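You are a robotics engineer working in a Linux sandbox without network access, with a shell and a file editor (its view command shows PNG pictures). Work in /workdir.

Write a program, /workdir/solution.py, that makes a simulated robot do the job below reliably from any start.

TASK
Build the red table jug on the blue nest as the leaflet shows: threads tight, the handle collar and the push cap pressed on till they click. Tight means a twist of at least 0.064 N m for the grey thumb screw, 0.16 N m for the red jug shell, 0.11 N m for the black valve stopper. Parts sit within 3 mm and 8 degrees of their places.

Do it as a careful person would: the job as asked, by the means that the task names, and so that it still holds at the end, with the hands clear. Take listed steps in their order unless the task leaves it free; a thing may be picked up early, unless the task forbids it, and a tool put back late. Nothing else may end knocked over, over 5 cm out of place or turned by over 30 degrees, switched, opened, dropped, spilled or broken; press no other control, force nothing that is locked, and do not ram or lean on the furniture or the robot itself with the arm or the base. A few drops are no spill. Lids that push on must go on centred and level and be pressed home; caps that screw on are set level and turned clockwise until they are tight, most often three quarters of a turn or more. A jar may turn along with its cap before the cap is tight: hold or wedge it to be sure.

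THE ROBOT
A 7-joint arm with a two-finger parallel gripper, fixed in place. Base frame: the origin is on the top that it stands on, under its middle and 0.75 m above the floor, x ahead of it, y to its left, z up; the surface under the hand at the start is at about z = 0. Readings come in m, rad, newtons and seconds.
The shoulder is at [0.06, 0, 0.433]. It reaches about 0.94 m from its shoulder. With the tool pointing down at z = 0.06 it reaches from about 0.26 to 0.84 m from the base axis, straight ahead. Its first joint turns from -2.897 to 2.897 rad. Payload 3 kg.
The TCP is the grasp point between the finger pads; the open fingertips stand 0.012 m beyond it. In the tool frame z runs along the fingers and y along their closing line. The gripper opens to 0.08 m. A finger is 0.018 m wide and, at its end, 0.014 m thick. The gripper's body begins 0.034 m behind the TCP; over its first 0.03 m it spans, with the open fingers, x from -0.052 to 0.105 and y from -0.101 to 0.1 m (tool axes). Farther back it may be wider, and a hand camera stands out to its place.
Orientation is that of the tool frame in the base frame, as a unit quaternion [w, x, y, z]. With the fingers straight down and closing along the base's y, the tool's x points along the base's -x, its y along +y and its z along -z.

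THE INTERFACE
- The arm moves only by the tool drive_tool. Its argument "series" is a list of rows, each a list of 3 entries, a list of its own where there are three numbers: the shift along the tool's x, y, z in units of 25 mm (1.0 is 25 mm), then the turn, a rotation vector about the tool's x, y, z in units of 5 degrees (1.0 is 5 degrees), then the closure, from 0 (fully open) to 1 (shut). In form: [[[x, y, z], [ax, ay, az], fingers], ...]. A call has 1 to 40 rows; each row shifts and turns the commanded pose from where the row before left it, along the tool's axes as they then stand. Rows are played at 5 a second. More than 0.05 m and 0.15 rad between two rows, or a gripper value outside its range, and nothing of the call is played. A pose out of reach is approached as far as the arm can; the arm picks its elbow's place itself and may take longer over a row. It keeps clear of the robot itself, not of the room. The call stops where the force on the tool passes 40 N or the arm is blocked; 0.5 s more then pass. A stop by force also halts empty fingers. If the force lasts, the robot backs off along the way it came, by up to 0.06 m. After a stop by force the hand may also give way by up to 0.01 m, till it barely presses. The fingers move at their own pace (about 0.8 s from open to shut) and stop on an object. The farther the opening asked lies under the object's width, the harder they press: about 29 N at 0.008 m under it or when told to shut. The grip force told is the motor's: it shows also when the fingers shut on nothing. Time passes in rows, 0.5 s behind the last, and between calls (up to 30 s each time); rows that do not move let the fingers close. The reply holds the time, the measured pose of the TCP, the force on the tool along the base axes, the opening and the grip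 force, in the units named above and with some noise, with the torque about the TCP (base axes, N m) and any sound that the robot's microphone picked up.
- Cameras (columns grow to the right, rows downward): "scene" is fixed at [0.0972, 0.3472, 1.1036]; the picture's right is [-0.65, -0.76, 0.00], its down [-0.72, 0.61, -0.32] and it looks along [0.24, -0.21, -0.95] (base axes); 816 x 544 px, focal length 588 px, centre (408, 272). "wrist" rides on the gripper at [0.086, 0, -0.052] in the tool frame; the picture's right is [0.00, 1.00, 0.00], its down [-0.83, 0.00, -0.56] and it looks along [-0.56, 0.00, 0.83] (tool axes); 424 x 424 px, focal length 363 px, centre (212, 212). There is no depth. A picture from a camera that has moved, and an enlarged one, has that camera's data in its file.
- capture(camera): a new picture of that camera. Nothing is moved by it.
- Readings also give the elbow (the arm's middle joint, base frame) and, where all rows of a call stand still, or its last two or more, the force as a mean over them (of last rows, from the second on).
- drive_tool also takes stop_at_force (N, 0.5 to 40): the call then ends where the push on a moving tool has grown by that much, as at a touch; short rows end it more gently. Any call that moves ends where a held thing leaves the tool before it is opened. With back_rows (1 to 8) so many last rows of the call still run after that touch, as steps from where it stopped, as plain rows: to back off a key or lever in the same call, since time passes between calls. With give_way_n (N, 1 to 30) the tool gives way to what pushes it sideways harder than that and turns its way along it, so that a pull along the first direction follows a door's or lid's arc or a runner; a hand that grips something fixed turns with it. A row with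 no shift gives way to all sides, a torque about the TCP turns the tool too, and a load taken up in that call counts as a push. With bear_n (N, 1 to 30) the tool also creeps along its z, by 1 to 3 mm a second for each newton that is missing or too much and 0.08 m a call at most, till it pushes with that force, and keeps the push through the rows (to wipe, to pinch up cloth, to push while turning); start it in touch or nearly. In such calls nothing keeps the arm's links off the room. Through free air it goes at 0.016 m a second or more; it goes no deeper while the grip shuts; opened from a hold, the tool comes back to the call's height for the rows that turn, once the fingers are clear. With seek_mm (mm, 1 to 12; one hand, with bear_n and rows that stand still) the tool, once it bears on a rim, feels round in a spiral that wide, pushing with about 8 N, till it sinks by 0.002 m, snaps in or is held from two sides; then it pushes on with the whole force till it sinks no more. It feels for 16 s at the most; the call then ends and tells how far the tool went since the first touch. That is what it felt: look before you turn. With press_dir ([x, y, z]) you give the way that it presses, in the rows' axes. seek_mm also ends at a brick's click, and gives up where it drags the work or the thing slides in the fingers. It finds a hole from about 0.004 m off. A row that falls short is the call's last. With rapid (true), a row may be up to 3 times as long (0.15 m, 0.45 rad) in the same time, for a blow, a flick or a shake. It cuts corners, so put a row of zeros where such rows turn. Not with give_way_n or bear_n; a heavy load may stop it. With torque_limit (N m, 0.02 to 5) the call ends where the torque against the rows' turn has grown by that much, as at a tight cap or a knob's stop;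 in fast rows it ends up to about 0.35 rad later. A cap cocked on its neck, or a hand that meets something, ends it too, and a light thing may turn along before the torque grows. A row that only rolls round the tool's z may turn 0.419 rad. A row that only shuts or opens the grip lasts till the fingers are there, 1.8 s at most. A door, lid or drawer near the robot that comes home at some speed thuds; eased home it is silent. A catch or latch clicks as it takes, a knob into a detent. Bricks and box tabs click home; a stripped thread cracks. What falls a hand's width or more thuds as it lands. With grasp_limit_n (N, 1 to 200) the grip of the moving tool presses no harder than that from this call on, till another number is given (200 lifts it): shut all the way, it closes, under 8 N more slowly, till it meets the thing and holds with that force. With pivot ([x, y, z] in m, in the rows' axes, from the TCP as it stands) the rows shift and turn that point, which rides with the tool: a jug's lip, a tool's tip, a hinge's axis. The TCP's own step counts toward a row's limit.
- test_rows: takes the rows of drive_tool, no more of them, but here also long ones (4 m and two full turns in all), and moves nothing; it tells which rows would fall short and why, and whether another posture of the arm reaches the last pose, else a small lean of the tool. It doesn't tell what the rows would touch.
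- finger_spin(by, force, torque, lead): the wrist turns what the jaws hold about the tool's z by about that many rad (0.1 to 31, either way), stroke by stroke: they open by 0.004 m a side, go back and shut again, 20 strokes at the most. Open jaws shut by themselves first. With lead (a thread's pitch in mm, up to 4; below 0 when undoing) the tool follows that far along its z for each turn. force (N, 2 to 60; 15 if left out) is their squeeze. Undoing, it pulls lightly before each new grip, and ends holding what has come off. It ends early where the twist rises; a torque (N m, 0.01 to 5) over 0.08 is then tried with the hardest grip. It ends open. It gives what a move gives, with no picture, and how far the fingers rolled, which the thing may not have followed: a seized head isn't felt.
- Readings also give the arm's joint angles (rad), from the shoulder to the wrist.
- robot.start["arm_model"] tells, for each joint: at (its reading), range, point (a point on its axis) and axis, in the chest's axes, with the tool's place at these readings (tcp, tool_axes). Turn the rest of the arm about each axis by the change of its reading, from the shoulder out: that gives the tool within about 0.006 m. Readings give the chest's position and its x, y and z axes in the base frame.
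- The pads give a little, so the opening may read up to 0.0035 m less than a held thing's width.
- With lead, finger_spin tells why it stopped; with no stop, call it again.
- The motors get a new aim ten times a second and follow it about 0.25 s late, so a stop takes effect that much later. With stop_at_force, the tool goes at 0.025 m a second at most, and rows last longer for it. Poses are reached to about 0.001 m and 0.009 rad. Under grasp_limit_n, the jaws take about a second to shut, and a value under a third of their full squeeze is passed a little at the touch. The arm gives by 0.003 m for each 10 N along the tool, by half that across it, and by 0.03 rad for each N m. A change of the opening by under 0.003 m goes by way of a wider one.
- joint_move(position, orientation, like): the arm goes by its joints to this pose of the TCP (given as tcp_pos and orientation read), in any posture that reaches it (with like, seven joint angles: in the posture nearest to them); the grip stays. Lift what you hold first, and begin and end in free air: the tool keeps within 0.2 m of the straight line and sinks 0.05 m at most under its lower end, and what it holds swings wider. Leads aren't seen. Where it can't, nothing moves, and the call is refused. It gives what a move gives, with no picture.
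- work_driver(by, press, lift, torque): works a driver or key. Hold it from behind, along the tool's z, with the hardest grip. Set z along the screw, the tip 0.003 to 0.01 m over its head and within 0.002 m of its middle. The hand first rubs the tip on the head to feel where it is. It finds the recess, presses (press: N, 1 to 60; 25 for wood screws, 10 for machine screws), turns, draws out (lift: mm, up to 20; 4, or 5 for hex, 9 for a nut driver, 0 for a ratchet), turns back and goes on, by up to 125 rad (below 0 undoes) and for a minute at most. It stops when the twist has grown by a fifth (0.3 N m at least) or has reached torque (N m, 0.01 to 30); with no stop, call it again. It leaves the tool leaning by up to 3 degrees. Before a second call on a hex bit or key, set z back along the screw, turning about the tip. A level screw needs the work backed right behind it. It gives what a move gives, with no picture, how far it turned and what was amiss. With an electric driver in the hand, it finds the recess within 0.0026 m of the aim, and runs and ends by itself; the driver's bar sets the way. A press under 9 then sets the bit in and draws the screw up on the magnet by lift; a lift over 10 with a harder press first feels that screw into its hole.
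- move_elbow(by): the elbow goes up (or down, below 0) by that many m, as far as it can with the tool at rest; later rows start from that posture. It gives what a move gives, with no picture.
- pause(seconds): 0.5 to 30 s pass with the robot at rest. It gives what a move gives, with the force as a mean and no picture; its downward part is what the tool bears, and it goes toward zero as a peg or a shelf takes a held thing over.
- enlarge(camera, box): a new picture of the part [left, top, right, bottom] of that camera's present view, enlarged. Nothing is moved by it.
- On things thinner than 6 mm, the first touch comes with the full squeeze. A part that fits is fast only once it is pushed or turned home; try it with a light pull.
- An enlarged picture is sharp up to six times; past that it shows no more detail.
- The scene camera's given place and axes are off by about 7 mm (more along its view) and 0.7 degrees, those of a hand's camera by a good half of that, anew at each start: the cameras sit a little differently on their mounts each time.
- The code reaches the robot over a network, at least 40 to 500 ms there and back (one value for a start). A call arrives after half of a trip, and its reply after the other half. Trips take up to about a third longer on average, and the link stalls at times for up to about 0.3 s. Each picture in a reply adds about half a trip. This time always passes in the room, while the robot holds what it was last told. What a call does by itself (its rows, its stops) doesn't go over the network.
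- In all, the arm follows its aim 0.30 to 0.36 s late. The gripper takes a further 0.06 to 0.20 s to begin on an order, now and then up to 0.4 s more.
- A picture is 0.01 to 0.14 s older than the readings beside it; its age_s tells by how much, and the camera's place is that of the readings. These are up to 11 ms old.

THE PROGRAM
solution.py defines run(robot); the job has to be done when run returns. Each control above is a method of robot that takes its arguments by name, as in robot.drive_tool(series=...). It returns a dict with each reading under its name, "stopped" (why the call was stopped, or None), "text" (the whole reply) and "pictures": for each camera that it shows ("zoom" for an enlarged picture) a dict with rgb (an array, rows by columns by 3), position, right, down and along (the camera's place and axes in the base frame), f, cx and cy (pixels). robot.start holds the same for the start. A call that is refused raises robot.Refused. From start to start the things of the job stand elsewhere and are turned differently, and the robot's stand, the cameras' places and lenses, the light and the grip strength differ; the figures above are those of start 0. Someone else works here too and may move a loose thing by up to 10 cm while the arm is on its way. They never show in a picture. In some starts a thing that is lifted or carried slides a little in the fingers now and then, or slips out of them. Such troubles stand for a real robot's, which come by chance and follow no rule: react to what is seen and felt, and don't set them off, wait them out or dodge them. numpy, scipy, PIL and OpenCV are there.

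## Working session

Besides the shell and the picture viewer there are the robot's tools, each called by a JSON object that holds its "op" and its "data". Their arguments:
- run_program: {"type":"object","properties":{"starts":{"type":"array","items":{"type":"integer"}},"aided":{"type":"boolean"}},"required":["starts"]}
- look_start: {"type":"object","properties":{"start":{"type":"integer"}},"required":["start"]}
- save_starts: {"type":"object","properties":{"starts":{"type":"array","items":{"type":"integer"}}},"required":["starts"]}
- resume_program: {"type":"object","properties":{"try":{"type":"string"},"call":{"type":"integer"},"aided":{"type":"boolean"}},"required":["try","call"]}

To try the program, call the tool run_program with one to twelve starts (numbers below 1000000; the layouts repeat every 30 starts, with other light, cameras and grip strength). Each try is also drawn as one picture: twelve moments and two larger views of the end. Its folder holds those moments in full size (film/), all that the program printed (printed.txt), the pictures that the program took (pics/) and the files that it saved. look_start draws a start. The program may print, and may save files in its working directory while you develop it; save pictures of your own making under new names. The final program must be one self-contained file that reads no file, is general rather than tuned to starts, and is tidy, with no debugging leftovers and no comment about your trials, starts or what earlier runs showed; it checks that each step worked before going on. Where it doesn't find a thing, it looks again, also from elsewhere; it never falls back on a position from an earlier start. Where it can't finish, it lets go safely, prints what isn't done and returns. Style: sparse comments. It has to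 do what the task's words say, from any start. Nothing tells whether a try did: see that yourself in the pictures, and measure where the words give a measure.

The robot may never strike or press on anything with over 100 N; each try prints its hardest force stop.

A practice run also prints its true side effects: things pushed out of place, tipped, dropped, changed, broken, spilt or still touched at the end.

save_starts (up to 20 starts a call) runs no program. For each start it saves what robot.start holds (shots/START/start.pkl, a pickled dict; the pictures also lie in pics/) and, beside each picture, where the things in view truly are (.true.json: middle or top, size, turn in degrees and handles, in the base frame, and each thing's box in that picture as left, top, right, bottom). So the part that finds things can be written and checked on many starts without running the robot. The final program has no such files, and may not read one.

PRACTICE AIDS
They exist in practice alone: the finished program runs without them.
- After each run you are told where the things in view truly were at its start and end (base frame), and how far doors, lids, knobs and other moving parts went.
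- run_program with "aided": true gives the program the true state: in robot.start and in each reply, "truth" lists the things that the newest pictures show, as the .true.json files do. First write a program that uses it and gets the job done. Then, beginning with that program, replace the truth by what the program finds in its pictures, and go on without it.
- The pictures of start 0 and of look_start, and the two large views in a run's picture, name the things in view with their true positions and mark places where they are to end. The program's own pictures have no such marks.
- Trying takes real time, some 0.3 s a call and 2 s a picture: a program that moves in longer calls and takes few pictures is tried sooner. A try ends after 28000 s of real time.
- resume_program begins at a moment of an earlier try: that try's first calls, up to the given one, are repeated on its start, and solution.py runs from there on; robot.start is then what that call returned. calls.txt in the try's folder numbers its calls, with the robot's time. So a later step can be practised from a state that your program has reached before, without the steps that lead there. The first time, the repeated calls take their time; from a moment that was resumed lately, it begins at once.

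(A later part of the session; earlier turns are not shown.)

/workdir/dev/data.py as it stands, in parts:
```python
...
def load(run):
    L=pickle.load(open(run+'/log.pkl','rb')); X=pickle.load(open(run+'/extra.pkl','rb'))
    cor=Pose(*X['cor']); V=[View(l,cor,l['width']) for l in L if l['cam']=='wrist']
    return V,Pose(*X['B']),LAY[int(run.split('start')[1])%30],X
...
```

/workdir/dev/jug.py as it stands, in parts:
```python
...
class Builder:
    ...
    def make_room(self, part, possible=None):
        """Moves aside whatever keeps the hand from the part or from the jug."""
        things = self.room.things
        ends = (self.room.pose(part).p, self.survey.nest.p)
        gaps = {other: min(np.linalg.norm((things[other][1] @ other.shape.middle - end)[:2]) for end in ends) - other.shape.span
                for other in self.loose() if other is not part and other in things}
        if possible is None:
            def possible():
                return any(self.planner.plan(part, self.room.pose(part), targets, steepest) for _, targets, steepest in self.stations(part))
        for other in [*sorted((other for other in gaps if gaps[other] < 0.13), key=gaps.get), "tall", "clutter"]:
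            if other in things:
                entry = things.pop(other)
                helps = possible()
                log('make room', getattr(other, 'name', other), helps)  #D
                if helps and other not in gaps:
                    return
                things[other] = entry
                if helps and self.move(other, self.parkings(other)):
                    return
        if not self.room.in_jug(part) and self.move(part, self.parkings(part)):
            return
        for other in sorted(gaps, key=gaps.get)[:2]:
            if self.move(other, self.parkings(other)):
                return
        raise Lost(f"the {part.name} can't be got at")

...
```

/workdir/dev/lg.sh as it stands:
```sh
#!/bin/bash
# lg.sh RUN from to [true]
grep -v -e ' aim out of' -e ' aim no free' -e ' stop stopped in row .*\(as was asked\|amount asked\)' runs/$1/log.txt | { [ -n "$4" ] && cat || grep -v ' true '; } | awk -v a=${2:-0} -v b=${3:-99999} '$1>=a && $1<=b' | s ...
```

{"op": "run_program", "data": {"starts": [0,1,11,5,6,3,9,22], "aided": true}}

```text
start 0: the program ran to its end; ended at 1786 s after 1053 calls; force stops 0; side effects: none; picture: runs/024_start0/film.png
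truly, at the start (base frame, m): black jug foot middle [0.35, 0.304, 0.013], turned -129.0 degrees; brown rubber cushion middle [0.73, 0.269, 0.01], turned 9.0 degrees; wide glass liner middle [0.629, 0.079, 0.056], turned 28.0 degrees; white neck gasket middle [0.543, -0.019, 0.006], turned -49.0 degrees; gold trim ring middle [0.274, -0.005, 0.005], turned -158.0 degrees; steel tea strainer middle [0.41, -0.316, 0.023], turned -58.0 degrees; yellow valve pin middle [0.466, 0.007, 0.015], turned 8.0 degrees; grey thumb screw middle [0.581, 0.301, 0.013], turned 46.0 degrees; red jug shell middle [0.834, 0.141, 0.072], turned 133.0 degrees; black handle collar middle [0.362, -0.246, 0.063], turned 45.0 degrees; black valve stopper middle [0.258, -0.122, 0.014], turned -137.0 degrees; red push cap middle [0.331, -0.147, 0.009], turned 20.0 degrees; jug leaflet middle [0.667, -0.138, 0.133], turned -135.0 degrees
truly, at the end (base frame, m): black jug foot middle [0.442, 0.081, 0.025], turned -138.0 degrees; wide glass liner middle [0.442, 0.08, 0.108], turned 28.0 degrees; gold trim ring middle [0.274, -0.005, 0.005], turned -158.0 degrees; yellow valve pin middle [0.344, 0.316, 0.015], turned 98.0 degrees; red jug shell middle [0.442, 0.081, 0.1], turned -40.0 degrees; black handle collar middle [0.496, 0.339, 0.025], turned 180.0 degrees
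Stopped, as the trim ring couldn't be fitted. Not fitted: trim ring, tea strainer, handle collar, valve stopper, valve pin, push cap.
sim 1786 real 2243 cpu 421 mem 245 ['51:REFUSED joint_move it found no way there; nothin', '231:Gone the thumb screw has moved', '299:Gone the thumb screw has moved', '972:SLID push cap [-3.35 -0.05  1.96] -2.23', '1046:REFUSED joint_move it found no way there; nothin', '1046:NoWay it found no way there; nothing moved']

start 1: the program ran to its end; ended at 1366 s after 838 calls; force stops 0; side effects: none; picture: runs/024_start1/film.png
truly, at the start (base frame, m): black jug foot middle [0.601, -0.09, 0.013], turned 9.0 degrees; brown rubber cushion middle [0.719, -0.279, 0.01], turned 83.0 degrees; wide glass liner middle [0.611, -0.263, 0.056], turned 86.0 degrees; white neck gasket middle [0.309, -0.191, 0.006], turned -162.0 degrees; gold trim ring middle [0.258, -0.064, 0.005], turned -155.0 degrees; steel tea strainer middle [0.514, -0.282, 0.023], turned 34.0 degrees; grey thumb screw middle [0.72, -0.003, 0.013], turned -32.0 degrees; red jug shell middle [0.839, -0.276, 0.072], turned -21.0 degrees; black handle collar middle [0.039, -0.428, 0.025], turned 161.0 degrees; black valve stopper middle [0.409, -0.269, 0.014], turned 6.0 degrees; red push cap middle [0.262, -0.266, 0.009], turned 8.0 degrees; jug leaflet middle [0.452, -0.493, 0.133], turned -180.0 degrees
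truly, at the end (base frame, m): black jug foot middle [0.42, -0.155, 0.025], turned -1.0 degrees; gold trim ring middle [0.258, -0.064, 0.005], turned -155.0 degrees; steel tea strainer middle [0.612, -0.016, 0.023], turned 79.0 degrees; yellow valve pin middle [0.397, 0.08, 0.015], turned 106.0 degrees; red jug shell middle [0.42, -0.155, 0.1], turned -15.0 degrees; black handle collar middle [0.039, -0.428, 0.025], turned 161.0 degrees; black valve stopper middle [0.517, 0.08, 0.014], turned 51.0 degrees; red push cap middle [-0.063, -0.474, 0.009], turned -37.0 degrees
Stopped, as the trim ring couldn't be fitted. Not fitted: trim ring, tea strainer, handle collar, valve stopper, valve pin, push cap.
sim 1366 real 1877 cpu 338 mem 247 ['928:SLID push cap [-2.8  -0.16  1.44] -1.48', '982:SLID valve pin [-2.22  0.1   1.39] -1.39']

start 11: the program ran to its end; ended at 1257 s after 598 calls; force stops 0; side effects: none; picture: runs/024_start11/film.png
truly, at the start (base frame, m): black jug foot middle [0.482, -0.124, 0.013], turned 100.0 degrees; wide glass liner middle [0.456, -0.295, 0.056], turned -131.0 degrees; white neck gasket middle [0.34, -0.04, 0.006], turned -73.0 degrees; steel tea strainer middle [0.424, 0.055, 0.023], turned -43.0 degrees; yellow valve pin middle [0.059, -0.413, 0.015], turned -112.0 degrees; grey thumb screw middle [0.624, -0.028, 0.013], turned 42.0 degrees; red jug shell middle [0.646, -0.191, 0.072], turned -138.0 degrees; black handle collar middle [0.082, -0.33, 0.063], turned 0.0 degrees; black valve stopper middle [0.158, -0.202, 0.014], turned 167.0 degrees; red push cap middle [0.201, -0.35, 0.009], turned 14.0 degrees
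truly, at the end (base frame, m): black jug foot middle [0.37, -0.155, 0.025], turned 87.0 degrees; wide glass liner middle [0.37, -0.154, 0.108], turned -132.0 degrees; gold trim ring middle [0.231, -0.085, 0.005], turned -70.0 degrees; steel tea strainer middle [0.419, 0.08, 0.023], turned -43.0 degrees; yellow valve pin middle [0.059, -0.413, 0.015], turned -112.0 degrees; red jug shell middle [0.37, -0.155, 0.1], turned 76.0 degrees; black handle collar middle [0.082, -0.33, 0.063], turned 0.0 degrees; black valve stopper middle [0.541, 0.007, 0.014], turned -103.0 degrees; red push cap middle [0.201, -0.35, 0.009], turned 14.0 degrees
 ~~~~~~~~~~~~~^^
  File "/workdir/dev/jug.py", line 251, in rest
    return self.note(self.robot.pause(seconds=seconds))
                     ~~~~~~~~~~~~~~~~^^^^^^^^^^^^^^^^^
  File "/workdir/dev/spy.py", line 40, in f
    if r['time']>s.limit or sum('SLID' not in e and 'HEARD' not in e for e in s.events)>s.most: raise RuntimeError('dev limit')
                                                                                                ^^^^^^^^^^^^^^^^^^^^^^^^^^^^^^^
RuntimeError: dev limit

sim 1257 real 1749 cpu 393 mem 244 ['199:SLID jug foot [-3.43 -0.08  3.26] -2.55', '561:Gone the jug shell has moved', '976:NoWay no free way', '1012:NoWay no free way', '1047:NoWay no free way', '1086:NoWay no free way']

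start 5: the program ran to its end; ended at 1598 s after 714 calls; force stops 0; side effects: none; picture: runs/024_start5/film.png
truly, at the start (base frame, m): black jug foot middle [0.397, 0.248, 0.013], turned -24.0 degrees; brown rubber cushion middle [0.48, -0.071, 0.01], turned 133.0 degrees; wide glass liner middle [0.468, 0.051, 0.056], turned 83.0 degrees; white neck gasket middle [0.303, 0.163, 0.006], turned 104.0 degrees; gold trim ring middle [0.189, 0.113, 0.005], turned 3.0 degrees; steel tea strainer middle [0.129, -0.166, 0.023], turned 166.0 degrees; yellow valve pin middle [0.412, -0.11, 0.015], turned 93.0 degrees; grey thumb screw middle [0.448, 0.165, 0.013], turned 33.0 degrees; red jug shell middle [0.742, 0.134, 0.072], turned -117.0 degrees; black handle collar middle [0.311, -0.348, 0.028], turned -171.0 degrees; black valve stopper middle [0.222, -0.128, 0.014], turned 174.0 degrees; red push cap middle [0.356, -0.086, 0.009], turned 145.0 degrees; jug leaflet middle [0.586, -0.176, 0.133], turned -135.0 degrees
truly, at the end (base frame, m): black jug foot middle [0.336, 0.046, 0.025], turned -48.0 degrees; brown rubber cushion middle [0.336, 0.046, 0.055], turned 163.0 degrees; wide glass liner middle [0.407, 0.314, 0.056], turned 128.0 degrees; white neck gasket middle [0.303, 0.163, 0.006], turned 104.0 degrees; gold trim ring middle [0.189, 0.113, 0.005], turned 3.0 degrees; steel tea strainer middle [0.129, -0.166, 0.023], turned 166.0 degrees; yellow valve pin middle [0.412, -0.11, 0.015], turned 93.0 degrees; grey thumb screw middle [0.336, 0.046, 0.038], turned 1.0 degrees; red jug shell middle [0.742, 0.134, 0.072], turned -117.0 degrees; black handle collar middle [0.311, -0.348, 0.028], turned -171.0 degrees; black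 valve stopper middle [0.222, -0.128, 0.014], turned 174.0 degrees; red push cap middle [0.356, -0.086, 0.009], turned 145.0 degrees
Stopped, as the glass liner couldn't be fitted. Not fitted: glass liner, neck gasket, jug shell, trim ring, tea strainer, handle collar, valve stopper, valve pin, push cap.
sim 1598 real 2744 cpu 1159 mem 246 []

start 6: the program ran to its end; ended at 1051 s after 577 calls; force stops 0; side effects: none; picture: runs/024_start6/film.png
truly, at the start (base frame, m): black jug foot middle [0.033, 0.527, 0.013], turned -65.0 degrees; brown rubber cushion middle [0.122, 0.762, 0.01], turned 62.0 degrees; wide glass liner middle [0.278, 0.408, 0.056], turned 116.0 degrees; white neck gasket middle [0.027, 0.38, 0.006], turned -63.0 degrees; gold trim ring middle [0.212, 0.155, 0.005], turned -87.0 degrees; steel tea strainer middle [0.18, 0.438, 0.023], turned 123.0 degrees; yellow valve pin middle [0.253, 0.225, 0.015], turned -23.0 degrees; grey thumb screw middle [0.178, 0.574, 0.013], turned -59.0 degrees; red jug shell middle [0.285, 0.547, 0.072], turned 176.0 degrees; black handle collar middle [0.359, -0.041, 0.025], turned -123.0 degrees; black valve stopper middle [0.301, 0.299, 0.014], turned -11.0 degrees; red push cap middle [0.368, -0.043, 0.009], turned -154.0 degrees; jug leaflet middle [0.491, 0.33, 0.133], turned -88.0 degrees
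truly, at the end (base frame, m): black jug foot middle [0.159, 0.332, 0.029], turned -23.0 degrees; brown rubber cushion middle [0.122, 0.762, 0.01], turned 62.0 degrees; wide glass liner middle [-0.082, 0.512, 0.056], turned 161.0 degrees; white neck gasket middle [-0.009, 0.633, 0.006], turned -18.0 degrees; gold trim ring middle [0.212, 0.155, 0.005], turned -87.0 degrees; steel tea strainer middle [0.064, 0.536, 0.023], turned 124.0 degrees; yellow valve pin middle [-0.057, 0.393, 0.015], turned 68.0 degrees; grey thumb screw middle [0.178, 0.574, 0.013], turned -59.0 degrees; red jug shell middle [0.285, 0.547, 0.072], turned 176.0 degrees; black handle collar middle [0.359, -0.041, 0.025], turned -123.0 degrees; black valve stopper middle [0.305, 0.416, 0.014], turned -11.0 degrees; red push cap middle [0.368, -0.043, 0.009], turned -154.0 degrees; jug leaflet middle [0.491, 0.33, 0.133], turned -88.0 degrees
Stopped, as the jug foot couldn't be fitted. Not fitted: jug foot, thumb screw, cushion, glass liner, neck gasket, jug shell, trim ring, tea strainer, handle collar, valve stopper, valve pin, push cap.
sim 1051 real 1302 cpu 278 mem 246 ['291:SLID jug foot [-2.85  0.27  0.77] 3.15', '308:SLID jug foot [-4.68 -0.    4.05] -11.15', '391:SLID jug foot [ 0.81 -0.12  6.43] -8.87', "468:Gone the jug foot isn't in the fingers"]

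start 3: the program ran to its end; ended at 1709 s after 937 calls; force stops 0; side effects: none; picture: runs/024_start3/film.png
truly, at the start (base frame, m): black jug foot middle [0.452, 0.306, 0.013], turned 126.0 degrees; brown rubber cushion middle [0.438, 0.448, 0.01], turned 64.0 degrees; wide glass liner middle [0.533, 0.12, 0.056], turned -66.0 degrees; white neck gasket middle [0.317, 0.02, 0.006], turned -146.0 degrees; gold trim ring middle [0.475, 0.024, 0.005], turned -70.0 degrees; steel tea strainer middle [0.315, 0.326, 0.023], turned 144.0 degrees; yellow valve pin middle [0.279, 0.212, 0.015], turned 157.0 degrees; grey thumb screw middle [0.696, 0.226, 0.013], turned 90.0 degrees; red jug shell middle [0.759, 0.387, 0.072], turned 102.0 degrees; black handle collar middle [0.302, -0.034, 0.031], turned -157.0 degrees; black valve stopper middle [0.22, 0.255, 0.014], turned -158.0 degrees; red push cap middle [0.4, -0.229, 0.009], turned 43.0 degrees; jug leaflet middle [0.606, -0.075, 0.133], turned -135.0 degrees
truly, at the end (base frame, m): black jug foot middle [0.371, 0.152, 0.025], turned 132.0 degrees; gold trim ring middle [0.371, 0.152, 0.154], turned -41.0 degrees; red jug shell middle [0.371, 0.152, 0.1], turned 47.0 degrees; black handle collar middle [0.384, 0.165, 0.139], turned -135.0 degrees; black valve stopper middle [0.371, 0.152, 0.196], turned -178.0 degrees; red push cap middle [0.371, 0.152, 0.215], turned -108.0 degrees; jug leaflet middle [0.606, -0.075, 0.133], turned -135.0 degrees
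The jug is built.
sim 1709 real 2286 cpu 216 mem 245 []

start 9: the program ran to its end; ended at 1594 s after 1125 calls; force stops 0; side effects: none; picture: runs/024_start9/film.png
truly, at the start (base frame, m): black jug foot middle [0.495, 0.359, 0.013], turned -136.0 degrees; brown rubber cushion middle [0.653, 0.564, 0.01], turned -173.0 degrees; wide glass liner middle [0.638, 0.138, 0.056], turned -129.0 degrees; white neck gasket middle [0.586, 0.035, 0.006], turned -1.0 degrees; gold trim ring middle [0.406, 0.007, 0.005], turned 136.0 degrees; steel tea strainer middle [0.489, 0.058, 0.023], turned -160.0 degrees; yellow valve pin middle [0.351, -0.038, 0.015], turned -95.0 degrees; grey thumb screw middle [0.641, 0.345, 0.013], turned 48.0 degrees; red jug shell middle [0.811, 0.245, 0.072], turned -122.0 degrees; black handle collar middle [0.353, 0.181, 0.054], turned -115.0 degrees; black valve stopper middle [0.292, -0.183, 0.014], turned 78.0 degrees; red push cap middle [0.559, 0.282, 0.009], turned 94.0 degrees; jug leaflet middle [0.682, -0.08, 0.133], turned -134.0 degrees; red buffer middle [0.18, -0.202, 0.011], turned -135.0 degrees; silver core plate middle [0.173, -0.343, 0.008], turned -135.0 degrees
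truly, at the end (base frame, m): black jug foot middle [0.477, 0.187, 0.025], turned -138.0 degrees; gold trim ring middle [0.477, 0.187, 0.154], turned -105.0 degrees; red jug shell middle [0.477, 0.187, 0.1], turned 146.0 degrees; black handle collar middle [0.49, 0.2, 0.139], turned -134.0 degrees; black valve stopper middle [0.477, 0.187, 0.196], turned 138.0 degrees; red push cap middle [0.559, 0.282, 0.009], turned 94.0 degrees; jug leaflet middle [0.682, -0.08, 0.133], turned -134.0 degrees
Stopped, as the push cap can't be got at. Not fitted: push cap.
sim 1594 real 2270 cpu 241 mem 246 ['59:REFUSED joint_move it found no way there; nothin', '59:REFUSED joint_move it found no way there; nothin', '59:REFUSED joint_move it found no way there; nothin', '618:Gone the neck gasket has moved', '719:Trouble stopped on the way: the held thing left ', '790:SLID jug shell [ 0.78 -0.33  3.05] -0.17']

start 22: the program ran to its end; ended at 706 s after 456 calls; force stops 0; side effects: none; picture: runs/024_start22/film.png
truly, at the start (base frame, m): black jug foot middle [0.606, 0.249, 0.013], turned 80.0 degrees; brown rubber cushion middle [0.779, 0.251, 0.01], turned 60.0 degrees; wide glass liner middle [0.647, 0.108, 0.056], turned 129.0 degrees; white neck gasket middle [0.377, 0.182, 0.006], turned 41.0 degrees; gold trim ring middle [0.353, 0.053, 0.005], turned -173.0 degrees; steel tea strainer middle [0.6, 0.028, 0.023], turned -17.0 degrees; yellow valve pin middle [0.495, 0.059, 0.015], turned 145.0 degrees; grey thumb screw middle [0.563, 0.389, 0.013], turned 103.0 degrees; red jug shell middle [0.885, 0.325, 0.072], turned 68.0 degrees; black handle collar middle [0.53, -0.075, 0.013], turned -120.0 degrees; black valve stopper middle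 [0.534, -0.253, 0.014], turned 118.0 degrees; red push cap middle [0.47, -0.312, 0.009], turned -141.0 degrees; jug leaflet middle [0.764, -0.064, 0.133], turned -137.0 degrees
truly, at the end (base frame, m): black jug foot middle [0.606, 0.249, 0.013], turned 80.0 degrees; brown rubber cushion middle [0.703, 0.396, 0.01], turned 55.0 degrees; wide glass liner middle [0.396, 0.362, 0.056], turned 175.0 degrees; white neck gasket middle [0.364, -0.282, 0.006], turned -49.0 degrees; gold trim ring middle [0.353, 0.053, 0.005], turned -173.0 degrees; steel tea strainer middle [0.38, -0.403, 0.023], turned -64.0 degrees; grey thumb screw middle [0.499, 0.464, 0.013], turned 103.0 degrees; red jug shell middle [0.885, 0.325, 0.072], turned 68.0 degrees; black handle collar middle [0.53, -0.075, 0.013], turned -120.0 degrees; black valve stopper middle [0.534, -0.253, 0.014], turned 118.0 degrees; red push cap middle [0.47, -0.312, 0.009], turned -141.0 degrees
Stopped, as the jug foot couldn't be fitted. Not fitted: jug foot, thumb screw, cushion, glass liner, neck gasket, jug shell, trim ring, tea strainer, handle collar, valve stopper, valve pin, push cap.
sim 706 real 906 cpu 163 mem 240 ['201:Gone the foot has moved', '274:SLID glass liner [-1.84 -0.12  3.19] 0.17', '387:SLID tea strainer [0.86 0.4  2.25] 0.16', '518:SLID cushion [-1.75 -0.12  2.27] -0.76', '542:Gone the cushion has moved']
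```

```bash
cd /workdir; W=170 dev/lg.sh 024_start3 130 | grep -v -e ' sight ' -e ' held ' -e ' grip ' -e ' accept ' -e ' bear ' -e 'stop stopped' | cut -d' ' -f1,3- | head -90
```

```text
144 cal 13 13 [370.63 150.18 0. ] -135.02 [5.44 0.32 0.5 ] [0.03 -0.55 -0.02] 0.80 [0.03 1.02 0. ]
144 bench -135.02 0.97 [-6. 234. 0.] [-571.5 -355.5] [612. 441.]
144 hung 0.01
144 hunt handle collar 1.25 [291.23 -10.44 0. ]
193 ===== jug foot
220 foot [452.87 303.93 -0. ] 0.34
220 socket 29.98 0.64 0.51
220 move jug foot insert slant 0.00 0.00 spot [0. 0. 18.] 0.01
265 touch [0. 0. 0.] 5.30 [371.11 149.69 17.3 ] [-0.58 -0.62 3.18]
276 touch [0. 0. 0.] 5.60 [370.16 150.51 17.6 ] [-0.62 -0.68 3.27]
288 touch [0. 0. 0.] 3.60 [371.79 150.03 15.6 ] [1.96 1.72 2.63]
298 touch [0.9 0. 0. ] 5.30 [371.68 149.25 17.3 ] [-0.52 -0.56 2.98]
309 touch [0.45 -0.78 0. ] 5.30 [370.5 149.51 17.3 ] [-0.44 -0.24 2.98]
320 touch [-0.45 -0.78 0. ] 5.30 [369.79 150. 17.3 ] [-0.64 -0.56 3.34]
330 touch [-0.9 0. 0. ] 5.00 [370.83 151.58 17. ] [-0.98 0.11 3.06]
342 touch [-0.45 0.78 0. ] 4.40 [371.35 150.99 16.4 ] [1.54 1.31 2.61]
353 touch [0.45 0.78 0. ] 3.90 [372.09 151. 15.9 ] [1.47 1.27 2.57]
363 touch [0. 0. 0.] 5.30 [371.07 150.18 17.3 ] [-0.69 -0.54 3.19]
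375 touch [0. 0. 0.] 3.30 [371.86 150.34 15.3 ] [1.31 -0.19 2.66]
385 touch [1.8 0. 0. ] 5.20 [371.61 149.02 17.2 ] [-0.78 -0.49 3.29]
396 touch [-1.56 0.9 0. ] 3.90 [369.94 152.49 15.9 ] [-0.35 0.44 2.6 ]
403 touch [0.9 -1.56 0. ] 5.60 [370.69 149.22 17.6 ] [-0.83 -0.26 3.28]
411 touch [0. 1.8 0. ] 2.80 [371.63 151.63 14.8 ] [-0.76 -0.1 2.8 ]
421 touch [-0.9 -1.56 0. ] 5.60 [368.71 149.92 17.6 ] [-0.51 -0.27 3.14]
433 touch [1.56 0.9 0. ] -0.20 [372.93 150.45 11.8 ] [1.91 1.94 1.43]
446 inspect jug foot [371.05 150.92 10.15] top [371.13 150.95 36.55] [0.91 -1.85 0.17] [0.47 0.37]
446 ===== thumb screw
446 move thumb screw insert slant 0.00 0.00 spot [0. 0. 17.] 0.01
489 touch [0. 0. 0.] 4.00 [371.17 151.7 29.2 ] [-0.34 -1.09 3.1 ]
500 inspect thumb screw [371.13 151.87 28.85] top [371.07 151.66 54.15] [0.71 3.65 0.51] [0.60 0.53]
500 arc 4.30 0.00
532 stroke 0.00 4.34 4.30 [370.77 151.18 52.3 ] [2.3 0.2 3.9] [-0.02 0.02 0.00] False
551 stroke 4.34 4.35 4.30 [371.37 151.78 51.5 ] [0.5 0.1 4.8] [0.00 -0.01 0.00] False
580 stroke 8.69 3.91 4.30 [370.67 151.38 51.5 ] [-0.2 0. 1.2] [-0.04 -0.06 0.02] True
593 tight 12.63 [0. 0.11 0.34] 0.00
603 inspect thumb screw [371.13 150.99 24.73] top [371.05 151.1 50.03] [0.17 -0.47 0.31] [0.56 0.51]
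603 ===== cushion
603 move cushion insert slant 0.00 0.00 spot [0. 0. 12.] 0.01
649 touch [0. 0. 0.] -0.40 [370.83 150.99 44.9 ] [-0.41 -0.04 3.2 ]
661 inspect cushion [370.28 150.87 45.22] top [370.48 150.93 64.62] [0.6 -0.08 0.62] [0.58 0.52]
661 ===== glass liner
661 move glass liner insert slant 0.00 0.00 spot [0. 0. 104.] 0.01
706 touch [0. 0. 0.] 0.40 [370.78 150.4 52.1 ] [0.05 -0.51 2.35]
717 inspect glass liner [370.22 150.37 51.18] top [370.56 150.68 163.38] [0.43 -0.52 0.24] [0.44 0.38]
717 ===== neck gasket
717 move handle collar park slant 0.50 0.60 spot [0. 0. 5.] 0.01
794 move neck gasket insert slant 0.20 0.20 spot [0. 0. 6.] 0.01
852 touch [0. 0. 0.] -0.21 [369.9 151.05 155.59] [-0.48 0.02 3.3 ]
865 inspect neck gasket [370.28 150.88 156.37] top [370.29 150.93 166.97] [0.37 0.57 0.24] [0.67 0.61]
865 ===== jug shell
865 move jug shell insert slant 0.00 0.00 spot [0. 0. 134.] 0.01
921 touch [0. 0. 0.] -8.60 [370.21 150.6 32.7 ] [0.53 -0.03 0.19]
934 inspect jug shell [370.09 150.09 32.2 ] top [370.34 150.64 174.9 ] [1.16 3.9 0.24] [0.49 0.42]
934 arc 4.30 0.00
966 stroke 0.00 4.35 4.30 [370.37 150.78 168.8 ] [0.9 -0.3 3.2] [0.00 -0.02 0.03] False
990 stroke 4.35 4.31 4.30 [370.77 149.88 166.3 ] [1.8 0.8 4.9] [-0.02 0.07 0.04] False
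1011 stroke 8.66 0.50 4.30 [370.47 150.98 165.8 ] [-0.1 -0.2 0.6] [0.03 -0.03 -0.06] True
1095 tight 9.35 [0. 0.15 0.15 0.17 0.13 0.19 0.16 0.21 0.17 0.2 0.23 0.22 0.23 0.21 0.18 0.25 0.24 0.27] -0.02
1108 inspect jug shell [370.64 150.46 27.28] top [370.85 150.85 169.98] [0.54 -1.02 0.18] [0.60 0.54]
1108 ===== trim ring
1108 move trim ring insert slant 0.00 0.00 spot [0. 0. 4.5] 0.01
1164 touch [0. 0. 0.] -0.20 [371.09 151.14 149.1 ] [-0.11 0.06 3.21]
1178 inspect trim ring [371.14 150.74 149.16] top [371.04 150.73 158.16] [0.22 -0.14 0.65] [0.61 0.54]
1178 ===== tea strainer
1178 move tea strainer insert slant 0.00 0.00 spot [0. 0. 41.] 0.01
1226 touch [0. 0. 0.] -0.20 [370.94 151.27 135. ] [-0.96 -0.58 4.11]
1238 inspect tea strainer [370.35 151.1 135.46] top [370.44 150.62 180.66] [0.47 0.26 0.61] [0.41 0.35]
1238 ===== handle collar
1238 move handle collar rest_on_neck slant 0.05 1.57 spot [0. 0. 5.] 0.01
1291 neck [0. 0. 0.] [0.4 0.53 1.97] [1.2 0.1 0.4]
1306 inspect handle collar [370.12 150.91 157.48] top [370.81 150.88 192.28] [0.06 -0.52 88.89] [0.53 0.49 0.59 0.50]
1306 move handle collar insert slant 0.02 0.00 spot [0. 0. 23.] 0.01
1369 HEARD snap
1372 touch [0. 0. 0.] -0.95 [371.51 151.75 157.05] [-0.29 0.07 5.78]
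1385 inspect handle collar [370.77 150.78 157.18] top [370.58 150.5 191.98] [0.44 -0.82 0.63] [0.62 0.56 0.62 0.56]
1385 ===== valve stopper
1385 move valve stopper insert slant 0.00 0.00 spot [0. 0. 17.5] 0.01
1432 touch [0. 0. 0.] 1.90 [371.23 151.08 185.1 ] [-0.36 -0.84 3.67]
1444 inspect valve stopper [370.89 150.68 185.64] top [370.94 150.98 213.64] [0.6 2.44 0.63] [0.56 0.50]
1444 arc 4.30 0.00
1477 stroke 0.00 4.34 4.30 [370.87 150.18 209.2 ] [1.5 0.3 3.8] [0.07 0.00 0.04] False
1501 stroke 4.34 1.60 4.30 [371.17 151.38 208.7 ] [-1.5 -0.3 1.8] [0.01 -0.05 -0.04] True
1559 tight 6.10 [0. 0.1 0.07 0.11 0.09 0.1 0.1 0.12 0.12 0.12 0.12 0.13 0.16 0.16] 0.01
1570 inspect valve stopper [370.6 150.29 182.67] top [371.1 150.98 210.65] [0.71 -0.55 1.73] [0.47 0.42]
1570 ===== valve pin
1570 move valve pin insert slant 0.00 0.00 spot [0. 0. 26.5] 0.01
1615 touch [0. 0. 0.] 0.70 [371.63 151.64 188.7 ] [-0.97 -0.51 4.23]
1627 inspect valve pin [370.84 151.48 187.41] top [371.27 151.23 217.71] [0.31 -0.59 0.95] [0.56 0.50]
1627 ===== push cap
1627 move push cap insert slant 0.20 0.20 spot [0. 0. 11.] 0.01
```

View /workdir/runs/024_start3/film.png

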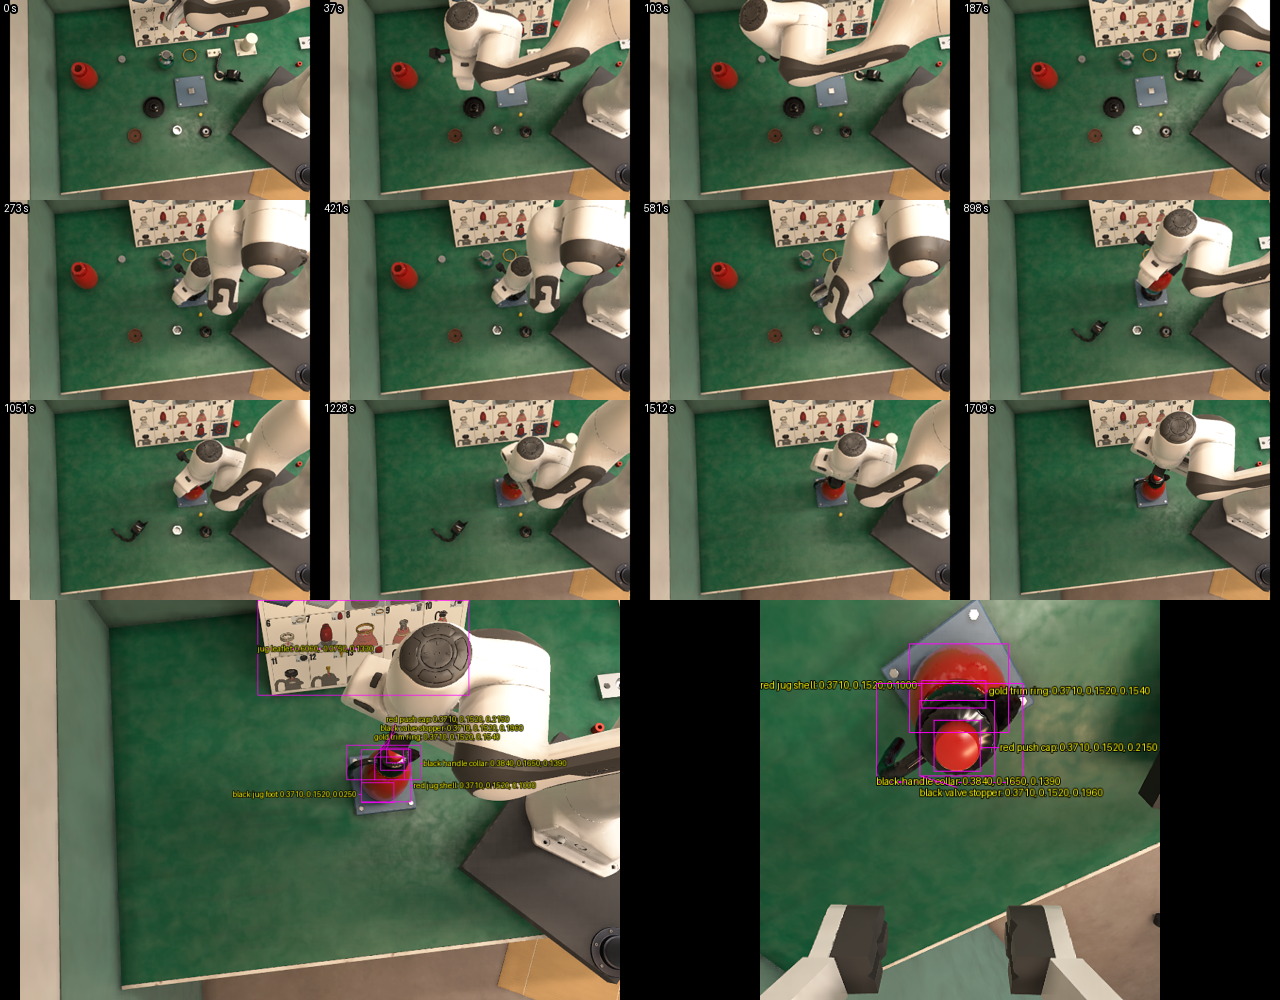

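```bash
cd /workdir; W=170 dev/lg.sh 024_start3 1627 9999 1 | cut -d' ' -f1,3- | tail -14; echo; W=170 dev/lg.sh 024_start3 193 265 1| cut -d' ' -f1,3- | grep -v ' true' ; grep ' true' runs/024_start3/log.txt | sed -n '4p;5p;8,9p' | cut -c1-150;  for s in 0 1 11 5 6 9 22; do echo "== $s"; W=120 dev/lg.sh 024_start$s 130 | grep -e '=====' -e TROUBLE -e 'make room' -e ' move ' | cut -d' ' -f1,3- | sed 's/spot.*//' | tr '\n' ';' | sed 's/[0-9]* =====/\n=/g; s/make room/mr/g; s/ False/0/g' | tail -n 2 | cut -c1-700; echo; done
```

```text
1655 sight push cap [-0.65 1.26 -0. ] [399.15 -229.32 -0. ] 0.44 0.00
1665 true [401. -228. 10.] 42.00 0 [1. 19.] tcp [393.5 -227.5 19.6]
1665 grip push cap [-4.48 -0.02 2.32] [-0.01 -0.95 0. ] 0.52 0.47 27.60 at [399.18 -229.04 -0. ]
1667 true [401. -229. 32.] 42.00 0 [23. 41.] tcp [393.9 -228.3 41.1]
1667 held push cap [-4.52 -0.06 2.35] [-0.01 -0.77 0. ] 0.69 0.60 27.60 at [399.58 -229.84 21.5 ]
1677 true [370. 151. 245.] -107.00 0 [235. 254.] tcp [376.4 154.5 254.2]
1677 held push cap [-4.74 0.01 2.57] [0.01 -1.52 -0. ] 0.53 0.45 27.60 at [371.2 151.03 234.6 ]
1692 bear 6 [377.07 153.58 225.2 ] [1.09 0.58 5.46]
1694 HEARD snap
1694 bear 10 [377.57 153.98 224.4 ] [0.88 0.21 8.68]
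1694 touch [0. 0. 0.] -2.21 [372.37 151.63 204.79] [0.88 0.21 8.68]
1701 true [371. 152. 215.] -108.00 0 [206. 224.] tcp [389.8 160.6 346.6]
1706 true [371. 152. 215.] -108.00 0 [206. 224.] tcp [371.4 161.2 293.4]
1706 inspect push cap [370.86 150.42 204.4 ] top [370.96 150.69 222.2 ] [0.62 -2.6 0.96] [0.49 0.44]

193 accept handle collar 1.31 [277.83 -25.13 31.67] [0.19 0.98 -0.09]
193 ===== jug foot
220 foot [452.87 303.93 -0. ] 0.34
220 socket 29.98 0.64 0.51
220 move jug foot insert slant 0.00 0.00 spot [0. 0. 18.] 0.01
229 sight jug foot [0.1 0.34 -0. ] [452.97 304.27 -0. ] 0.47 0.00
232 sight jug foot [0.17 -0.4 -0. ] [453.04 303.53 -0. ] 0.44 0.00
242 grip jug foot [-2.85 0.26 2.54] [-0.02 -2.35 0. ] 0.41 0.32 31.20 at [453.06 303.55 -0. ]
244 held jug foot [0.1 -0.35 -0.24] [-0.01 -0. -0. ] 0.82 0.81 31.20 at [451.96 302.75 21.7 ]
250 held jug foot [0.23 -0.32 0.04] [-0.05 -0.04 0. ] 0.72 0.72 31.20 at [368.85 151.02 33.5 ]
265 bear 4 [371.57 149.38 41. ] [-0.58 -0.62 3.18]
265 touch [0. 0. 0.] 5.30 [371.11 149.69 17.3 ] [-0.58 -0.62 3.18]
229 #99    true [452. 306.  13.] 126.00 0 [ 0. 26.] tcp [453.1 305.   74. ]
232 #101    true [452. 306.  13.] 126.00 0 [ 0. 26.] tcp [454.8 305.1  46.2]
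250 #114    true [367. 152.  47.] 140.00 0 [33. 60.] tcp [369.5 151.9  57.2]
266 #126    true [369. 151.  31.] 140.00 0 [18. 44.] tcp [371.6 150.4  42. ]
== 0
= jug shell;625 move jug shell insert slant 0.00 0.00 ;
= trim ring;815 mr valve pin0;815 mr valve stopper0;815 mr clutter0;815 move valve pin park slant 0.59 0.59 ;881 mr valve stopper0;881 mr clutter0;881 move valve stopper park slant 0.39 0.39 ;945 mr clutter0;945 move push cap park slant 0.00 0.00 ;988 mr clutter0;988 move handle collar park slant 1.18 0.67 ;1046 TROUBLE NoWay it found no way there; nothing moved;1047 TROUBLE again it found no way there; nothing moved;1126 mr handle collar0;1126 mr clutter0;1126 move handle collar park slant 0.23 0.24 ;1204 mr clutter0;1204 move handle collar park slant 0.05 0.03 ;1266 mr clutter0;1266 move handle collar park slant 0.04 0.03 ;1332 mr clutter0;1332 move handle collar park slant 0.05 0.03 ;1399

== 1
= jug shell;537 move jug shell insert slant 0.20 0.20 ;
= trim ring;734 mr valve stopper0;734 mr tea strainer0;734 mr tall0;734 mr clutter0;734 move valve stopper park slant 0.00 0.00 ;792 mr tea strainer0;792 mr tall0;792 mr clutter0;792 move tea strainer park slant 0.00 0.00 ;841 mr tall0;841 mr clutter0;841 move valve pin park slant 0.39 0.39 ;898 mr tall0;898 mr clutter0;898 move push cap park slant 0.00 0.00 ;947 mr tall0;947 mr clutter0;947 move valve pin park slant 0.00 0.00 ;997 mr tall0;997 mr clutter0;997 move valve pin park slant 0.00 0.00 ;1039 mr tall0;1039 mr clutter0;1039 move valve pin park slant 0.00 0.00 ;1079 mr tall0;1079 mr clutter0;1079 move valve pin park slant 0.00 0.00 ;1118 mr tall0;1118 mr clutter0;1118 move valve pin p

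== 11
= jug shell;553 move jug shell insert slant 0.00 0.00 ;561 TROUBLE Gone the jug shell has moved;606 move jug shell insert slant 0.00 0.00 ;
= trim ring;836 mr valve stopper0;836 mr tall0;836 mr clutter0;836 move valve stopper park slant 0.39 0.39 ;904 mr tall0;904 mr clutter0;904 move tea strainer park slant 0.00 0.00 ;951 mr tall0;951 mr clutter0;951 move handle collar park slant 0.98 0.66 ;976 TROUBLE NoWay no free way;985 mr tall0;985 mr clutter0;985 move handle collar park slant 0.98 0.66 ;1012 TROUBLE NoWay no free way;1021 mr tall0;1021 mr clutter0;1021 move handle collar park slant 0.98 0.66 ;1047 TROUBLE NoWay no free way;1057 mr tall0;1057 mr clutter0;1057 move handle collar park slant 0.98 0.66 ;1086 TROUBLE NoWay no free way;1095 mr tall0;1095 mr clutter0;1095 move handle collar park slant 0.98 0.66 ;1117 TROUBLE NoWa

== 5
= cushion;695 move cushion insert slant 0.20 0.20 ;
= glass liner;755 mr neck gasket0;755 mr push cap0;755 mr trim ring0;755 mr tall0;755 mr clutter0;755 move glass liner park slant 0.00 0.00 ;820 mr neck gasket0;820 mr push cap0;820 mr trim ring0;820 mr tall0;820 mr clutter0;820 move glass liner park slant 0.00 0.00 ;882 mr neck gasket0;882 mr push cap0;882 mr trim ring0;882 mr tall0;882 mr clutter0;882 move glass liner park slant 0.00 0.00 ;941 mr neck gasket0;941 mr push cap0;941 mr trim ring0;941 mr tall0;941 mr clutter0;941 move glass liner park slant 0.00 0.00 ;1003 mr neck gasket0;1003 mr push cap0;1003 mr trim ring0;1003 mr tall0;1003 mr clutter0;1003 move glass liner park slant 0.00 0.00 ;1061 mr neck gasket0;1061 mr push cap0;1061 m

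== 6

= jug foot;199 move jug foot insert slant 0.00 0.00 ;266 move jug foot insert slant 0.04 0.00 ;442 move jug foot insert slant 0.03 0.00 ;468 TROUBLE Gone the jug foot isn't in the fingers;520 mr glass liner0;520 mr tea strainer0;520 mr valve stopper0;520 mr neck gasket0;520 mr valve pin0;520 mr tall0;520 mr clutter0;520 move glass liner park slant 0.00 0.00 ;585 mr tea strainer0;585 mr valve stopper0;585 mr neck gasket0;585 mr valve pin0;585 mr tall0;585 mr clutter0;585 move tea strainer park slant 0.00 0.00 ;642 mr valve stopper0;642 mr neck gasket0;642 mr valve pin0;642 mr tall0;642 mr clutter0;642 move valve stopper park slant 0.00 0.00 ;697 mr neck gasket0;697 mr valve pin0;697 mr tall0;

== 9
= valve pin;1483 move valve pin insert slant 0.00 0.00 ;
= push cap;1525 move push cap insert slant 0.39 0.39 ;1549 TROUBLE Gone the push cap has moved;1588 mr tall0;1588 mr clutter0;

== 22

= jug foot;201 TROUBLE Gone the foot has moved;247 mr glass liner0;247 mr valve pin0;247 mr neck gasket0;247 mr tea strainer0;247 mr thumb screw0;247 mr tall0;247 mr clutter0;247 move glass liner park slant 0.00 0.00 ;282 mr valve pin0;282 mr neck gasket0;282 mr tea strainer0;282 mr thumb screw0;282 mr tall0;282 mr clutter0;282 move valve pin park slant 0.00 0.00 ;317 mr neck gasket0;317 mr tea strainer0;317 mr thumb screw0;317 mr tall0;317 mr clutter0;317 move neck gasket park slant 0.00 0.00 ;357 mr tea strainer0;357 mr thumb screw0;357 mr tall0;357 mr clutter0;357 move tea strainer park slant 0.00 0.00 ;397 mr thumb screw0;397 mr tall0;397 mr clutter0;397 move thumb screw park slant 0.00 
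```

```bash
cd /workdir; W=150 dev/lg.sh 024_start9 1525 9999 | cut -d' ' -f1- | head -8; echo; W=150 dev/lg.sh 024_start9 700 800 1 | grep -v -e bear -e accept| cut -d' ' -f1- | awk '!/ true /{print; t=0; next} t==0{print; t=1}' | head -24; echo; W=150 dev/lg.sh 024_start22 150 248 | grep -v 'make room' | tail -5; echo;  W=150 dev/lg.sh 024_start6 190 520 1| grep -v -e bear -e accept -e touch -e 'make room' | awk '!/ true /{print; t=0; next} t==0{print; t=1}' | head -22; python3 -c "
import pickle; L=pickle.load(open('dev/layouts.pkl','rb')); print(type(L)); x=L[0]; print(str(x)[:600])"
```

```text
1525 #1089 inspect valve pin [478.53 187.77 187.65] top [478.39 187.97 217.95] [0.43 -0.35 0.46] [0.46 0.40]
1525 #1089 ===== push cap
1525 #1089 move push cap insert slant 0.39 0.39 spot [0. 0. 11.] 0.01
1547 #1093 sight push cap [2.58 1.01 -0. ] [562.95 282.89 -0. ] 0.39 0.00
1549 #1095 sight push cap [2.61 1.04 -0. ] [562.99 282.92 -0. ] 0.28 0.00
1549 #1095 TROUBLE Gone the push cap has moved
1569 #1111 hunt push cap 1.36 [559.94 281.87 0. ]
1588 #1123 accept push cap 1.20 [559.73 282.08 14.79] [-0.04 0. -1. ]

705 #505 true [811. 245. 72.] -122.00 0 [0. 143.] tcp [811.7 245.2 187.1]
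705 #505 sight jug shell [-0.91 -0.45 -0. ] [811.83 244.79 -0. ] 0.67 0.00
708 #507 true [811. 245. 72.] -122.00 0 [0. 143.] tcp [811. 245.5 158.6]
708 #507 sight jug shell [-0.95 -0.35 -0. ] [811.79 244.89 -0. ] 0.65 0.00
715 #514 true [811. 245. 72.] -122.00 0 [0. 144.] tcp [811.5 245.3 137.1]
715 #514 grip jug shell [-0.24 0.3 -0.2 ] [0.15 0. -0. ] 0.72 0.72 50.10 at [811.77 245.19 -0. ]
717 #516 true [810. 240. 72.] -123.00 0 [0. 143.] tcp [811.2 245.6 159.7]
717 #516 held jug shell [-0.9 -0.04 0.05] [-0.01 -0.51 -0. ] 0.19 0.16 50.80 at [811.47 245.49 22.6 ]
717 #516 grip jug shell [-1.72 -0.15 -0.44] [-0.01 -0.03 -0. ] 0.18 0.15 50.80 at [811.47 245.49 22.6 ]
719 #517 stop the held thing left the tool [0.10 -0.20 0.00]
719 #517 TROUBLE Trouble stopped on the way: the held thing left the tool
740 #534 hunt jug shell 1.44 [810.74 239.67 0. ]
762 #546 move jug shell insert slant 0.00 0.00 spot [0. 0. 134.] 0.01
773 #550 true [810. 240. 72.] -123.00 0 [0. 143.] tcp [809.2 239.4 187. ]
773 #550 sight jug shell [-0.08 0.62 -0. ] [810.87 240.52 -0. ] 0.61 0.00
775 #552 true [810. 240. 72.] -123.00 0 [0. 143.] tcp [810.1 240.2 160.1]
775 #552 sight jug shell [-0.09 0.56 -0. ] [810.87 240.46 -0. ] 0.56 0.00
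783 #559 true [810. 240. 72.] -123.00 0 [0. 144.] tcp [809.9 240.8 137. ]
783 #559 grip jug shell [-0.51 0.01 0.37] [0.11 0.09 -0. ] 0.65 0.65 50.50 at [810.93 240.5 -0. ]
785 #561 true [810. 240. 95.] -123.00 0 [23. 167.] tcp [809.8 240.9 160.1]
785 #561 held jug shell [0.21 0.24 -0.23] [-0.08 -0.13 -0. ] 0.87 0.87 50.50 at [810.6 240.74 23.1 ]
790 #564 true [477. 187. 250.] -43.00 1 [178. 323.] tcp [476.8 188. 319. ]
790 #564 held jug shell [0.78 -0.33 3.05] [0.22 -0.17 0. ] 0.74 0.38 50.30 at [477.04 187.52 182. ]
790 #564 SLID jug shell [0.78 -0.33 3.05] -0.17

201 #98 foot [607.8 246.79 -0. ] 0.27
201 #98 TROUBLE Gone the foot has moved
223 #114 hunt jug foot 1.28 [606.81 247.17 0. ]
247 #126 accept jug foot 1.29 [607.77 248.09 25.27] [0.06 -0.03 -1. ]
247 #126 move glass liner park slant 0.00 0.00 spot [0. 0. 104.] 0.01

194 #92 true [33. 527. 13.] -65.00 0 [0. 26.] tcp [26.2 536.5 134.9]
199 #95 foot [34.27 528.29 -0. ] 0.37
199 #95 socket 25.46 0.74 0.53
199 #95 move jug foot insert slant 0.00 0.00 spot [0. 0. 18.] 0.01
207 #99 true [33. 527. 13.] -65.00 0 [0. 26.] tcp [33.9 527.6 74.7]
207 #99 sight jug foot [0.54 -0.13 -0. ] [34.81 528.17 -0. ] 0.49 0.00
210 #101 true [33. 527. 13.] -65.00 0 [0. 26.] tcp [33.7 527.1 46.2]
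210 #101 sight jug foot [0.6 -0.25 -0. ] [34.87 528.05 -0. ] 0.44 0.00
218 #108 true [33. 527. 13.] -65.00 0 [0. 26.] tcp [33.7 527.2 24.2]
218 #108 grip jug foot [-1.42 0.23 1.56] [0. 3.08 -0.01] 0.42 0.40 30.40 at [34.88 528.01 -0. ]
220 #110 true [33. 527. 35.] -65.00 0 [22. 48.] tcp [34.4 527.3 45.6]
220 #110 held jug foot [-0.34 -0.73 -0.33] [0.01 -0.11 0. ] 0.73 0.77 30.40 at [35.64 528.07 21.4 ]
227 #114 true [155. 319. 48.] 0.00 0 [35. 61.] tcp [155.3 319.6 59. ]
227 #114 held jug foot [-0.4 -0.23 -0.12] [0.03 0.08 0. ] 0.67 0.67 30.40 at [155.77 321.16 34.8 ]
245 #127 true [155. 320. 25.] 0.00 0 [12. 38.] tcp [151.6 312.5 110.1]
250 #130 inspect jug foot [154.79 320.08 9.68] top [155.74 319.6 36.06] [1.1 -2.34 2.31] [0.48 0.42]
256 #133 true [155. 320. 25.] 0.00 0 [12. 38.] tcp [185.9 326.3 140.8]
266 #139 foot [154.6 320.2 9.68] 0.42
266 #139 socket 86.80 0.77 0.50
266 #139 move jug foot insert slant 0.04 0.00 spot [0. 0. 18.] 0.01
280 #143 true [155. 320. 25.] 0.00 0 [12. 38.] tcp [156.4 321.5 83. ]
280 #143 sight jug foot [0.81 -0.09 0.87] [155.41 320.12 10.56] 0.55 0.00
<class 'dict'>
{'foot': {'name': 'black jug foot', 'centre': [0.35, 0.304, 0.013], 'size': [0.092, 0.092, 0.026], 'yaw': -129.0, 'tilt': 0, 'foot_top_z': [0.0, 0.026]}, 'cushion': {'name': 'brown rubber cushion', 'centre': [0.73, 0.269, 0.01], 'size': [0.057, 0.057, 0.019], 'yaw': 9.0, 'tilt': 0, 'foot_top_z': [0.0, 0.019]}, 'liner': {'name': 'wide glass liner', 'centre': [0.629, 0.079, 0.056], 'size': [0.071, 0.071, 0.112], 'yaw': 28.0, 'tilt': 0, 'foot_top_z': [0.0, 0.112], 'box': [331, 186, 398, 265]}, 'gasket': {'name': 'white neck gasket', 'centre': [0.543, -0.019, 0.006], 'size': [0.044, 0.044, 0.011],
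```

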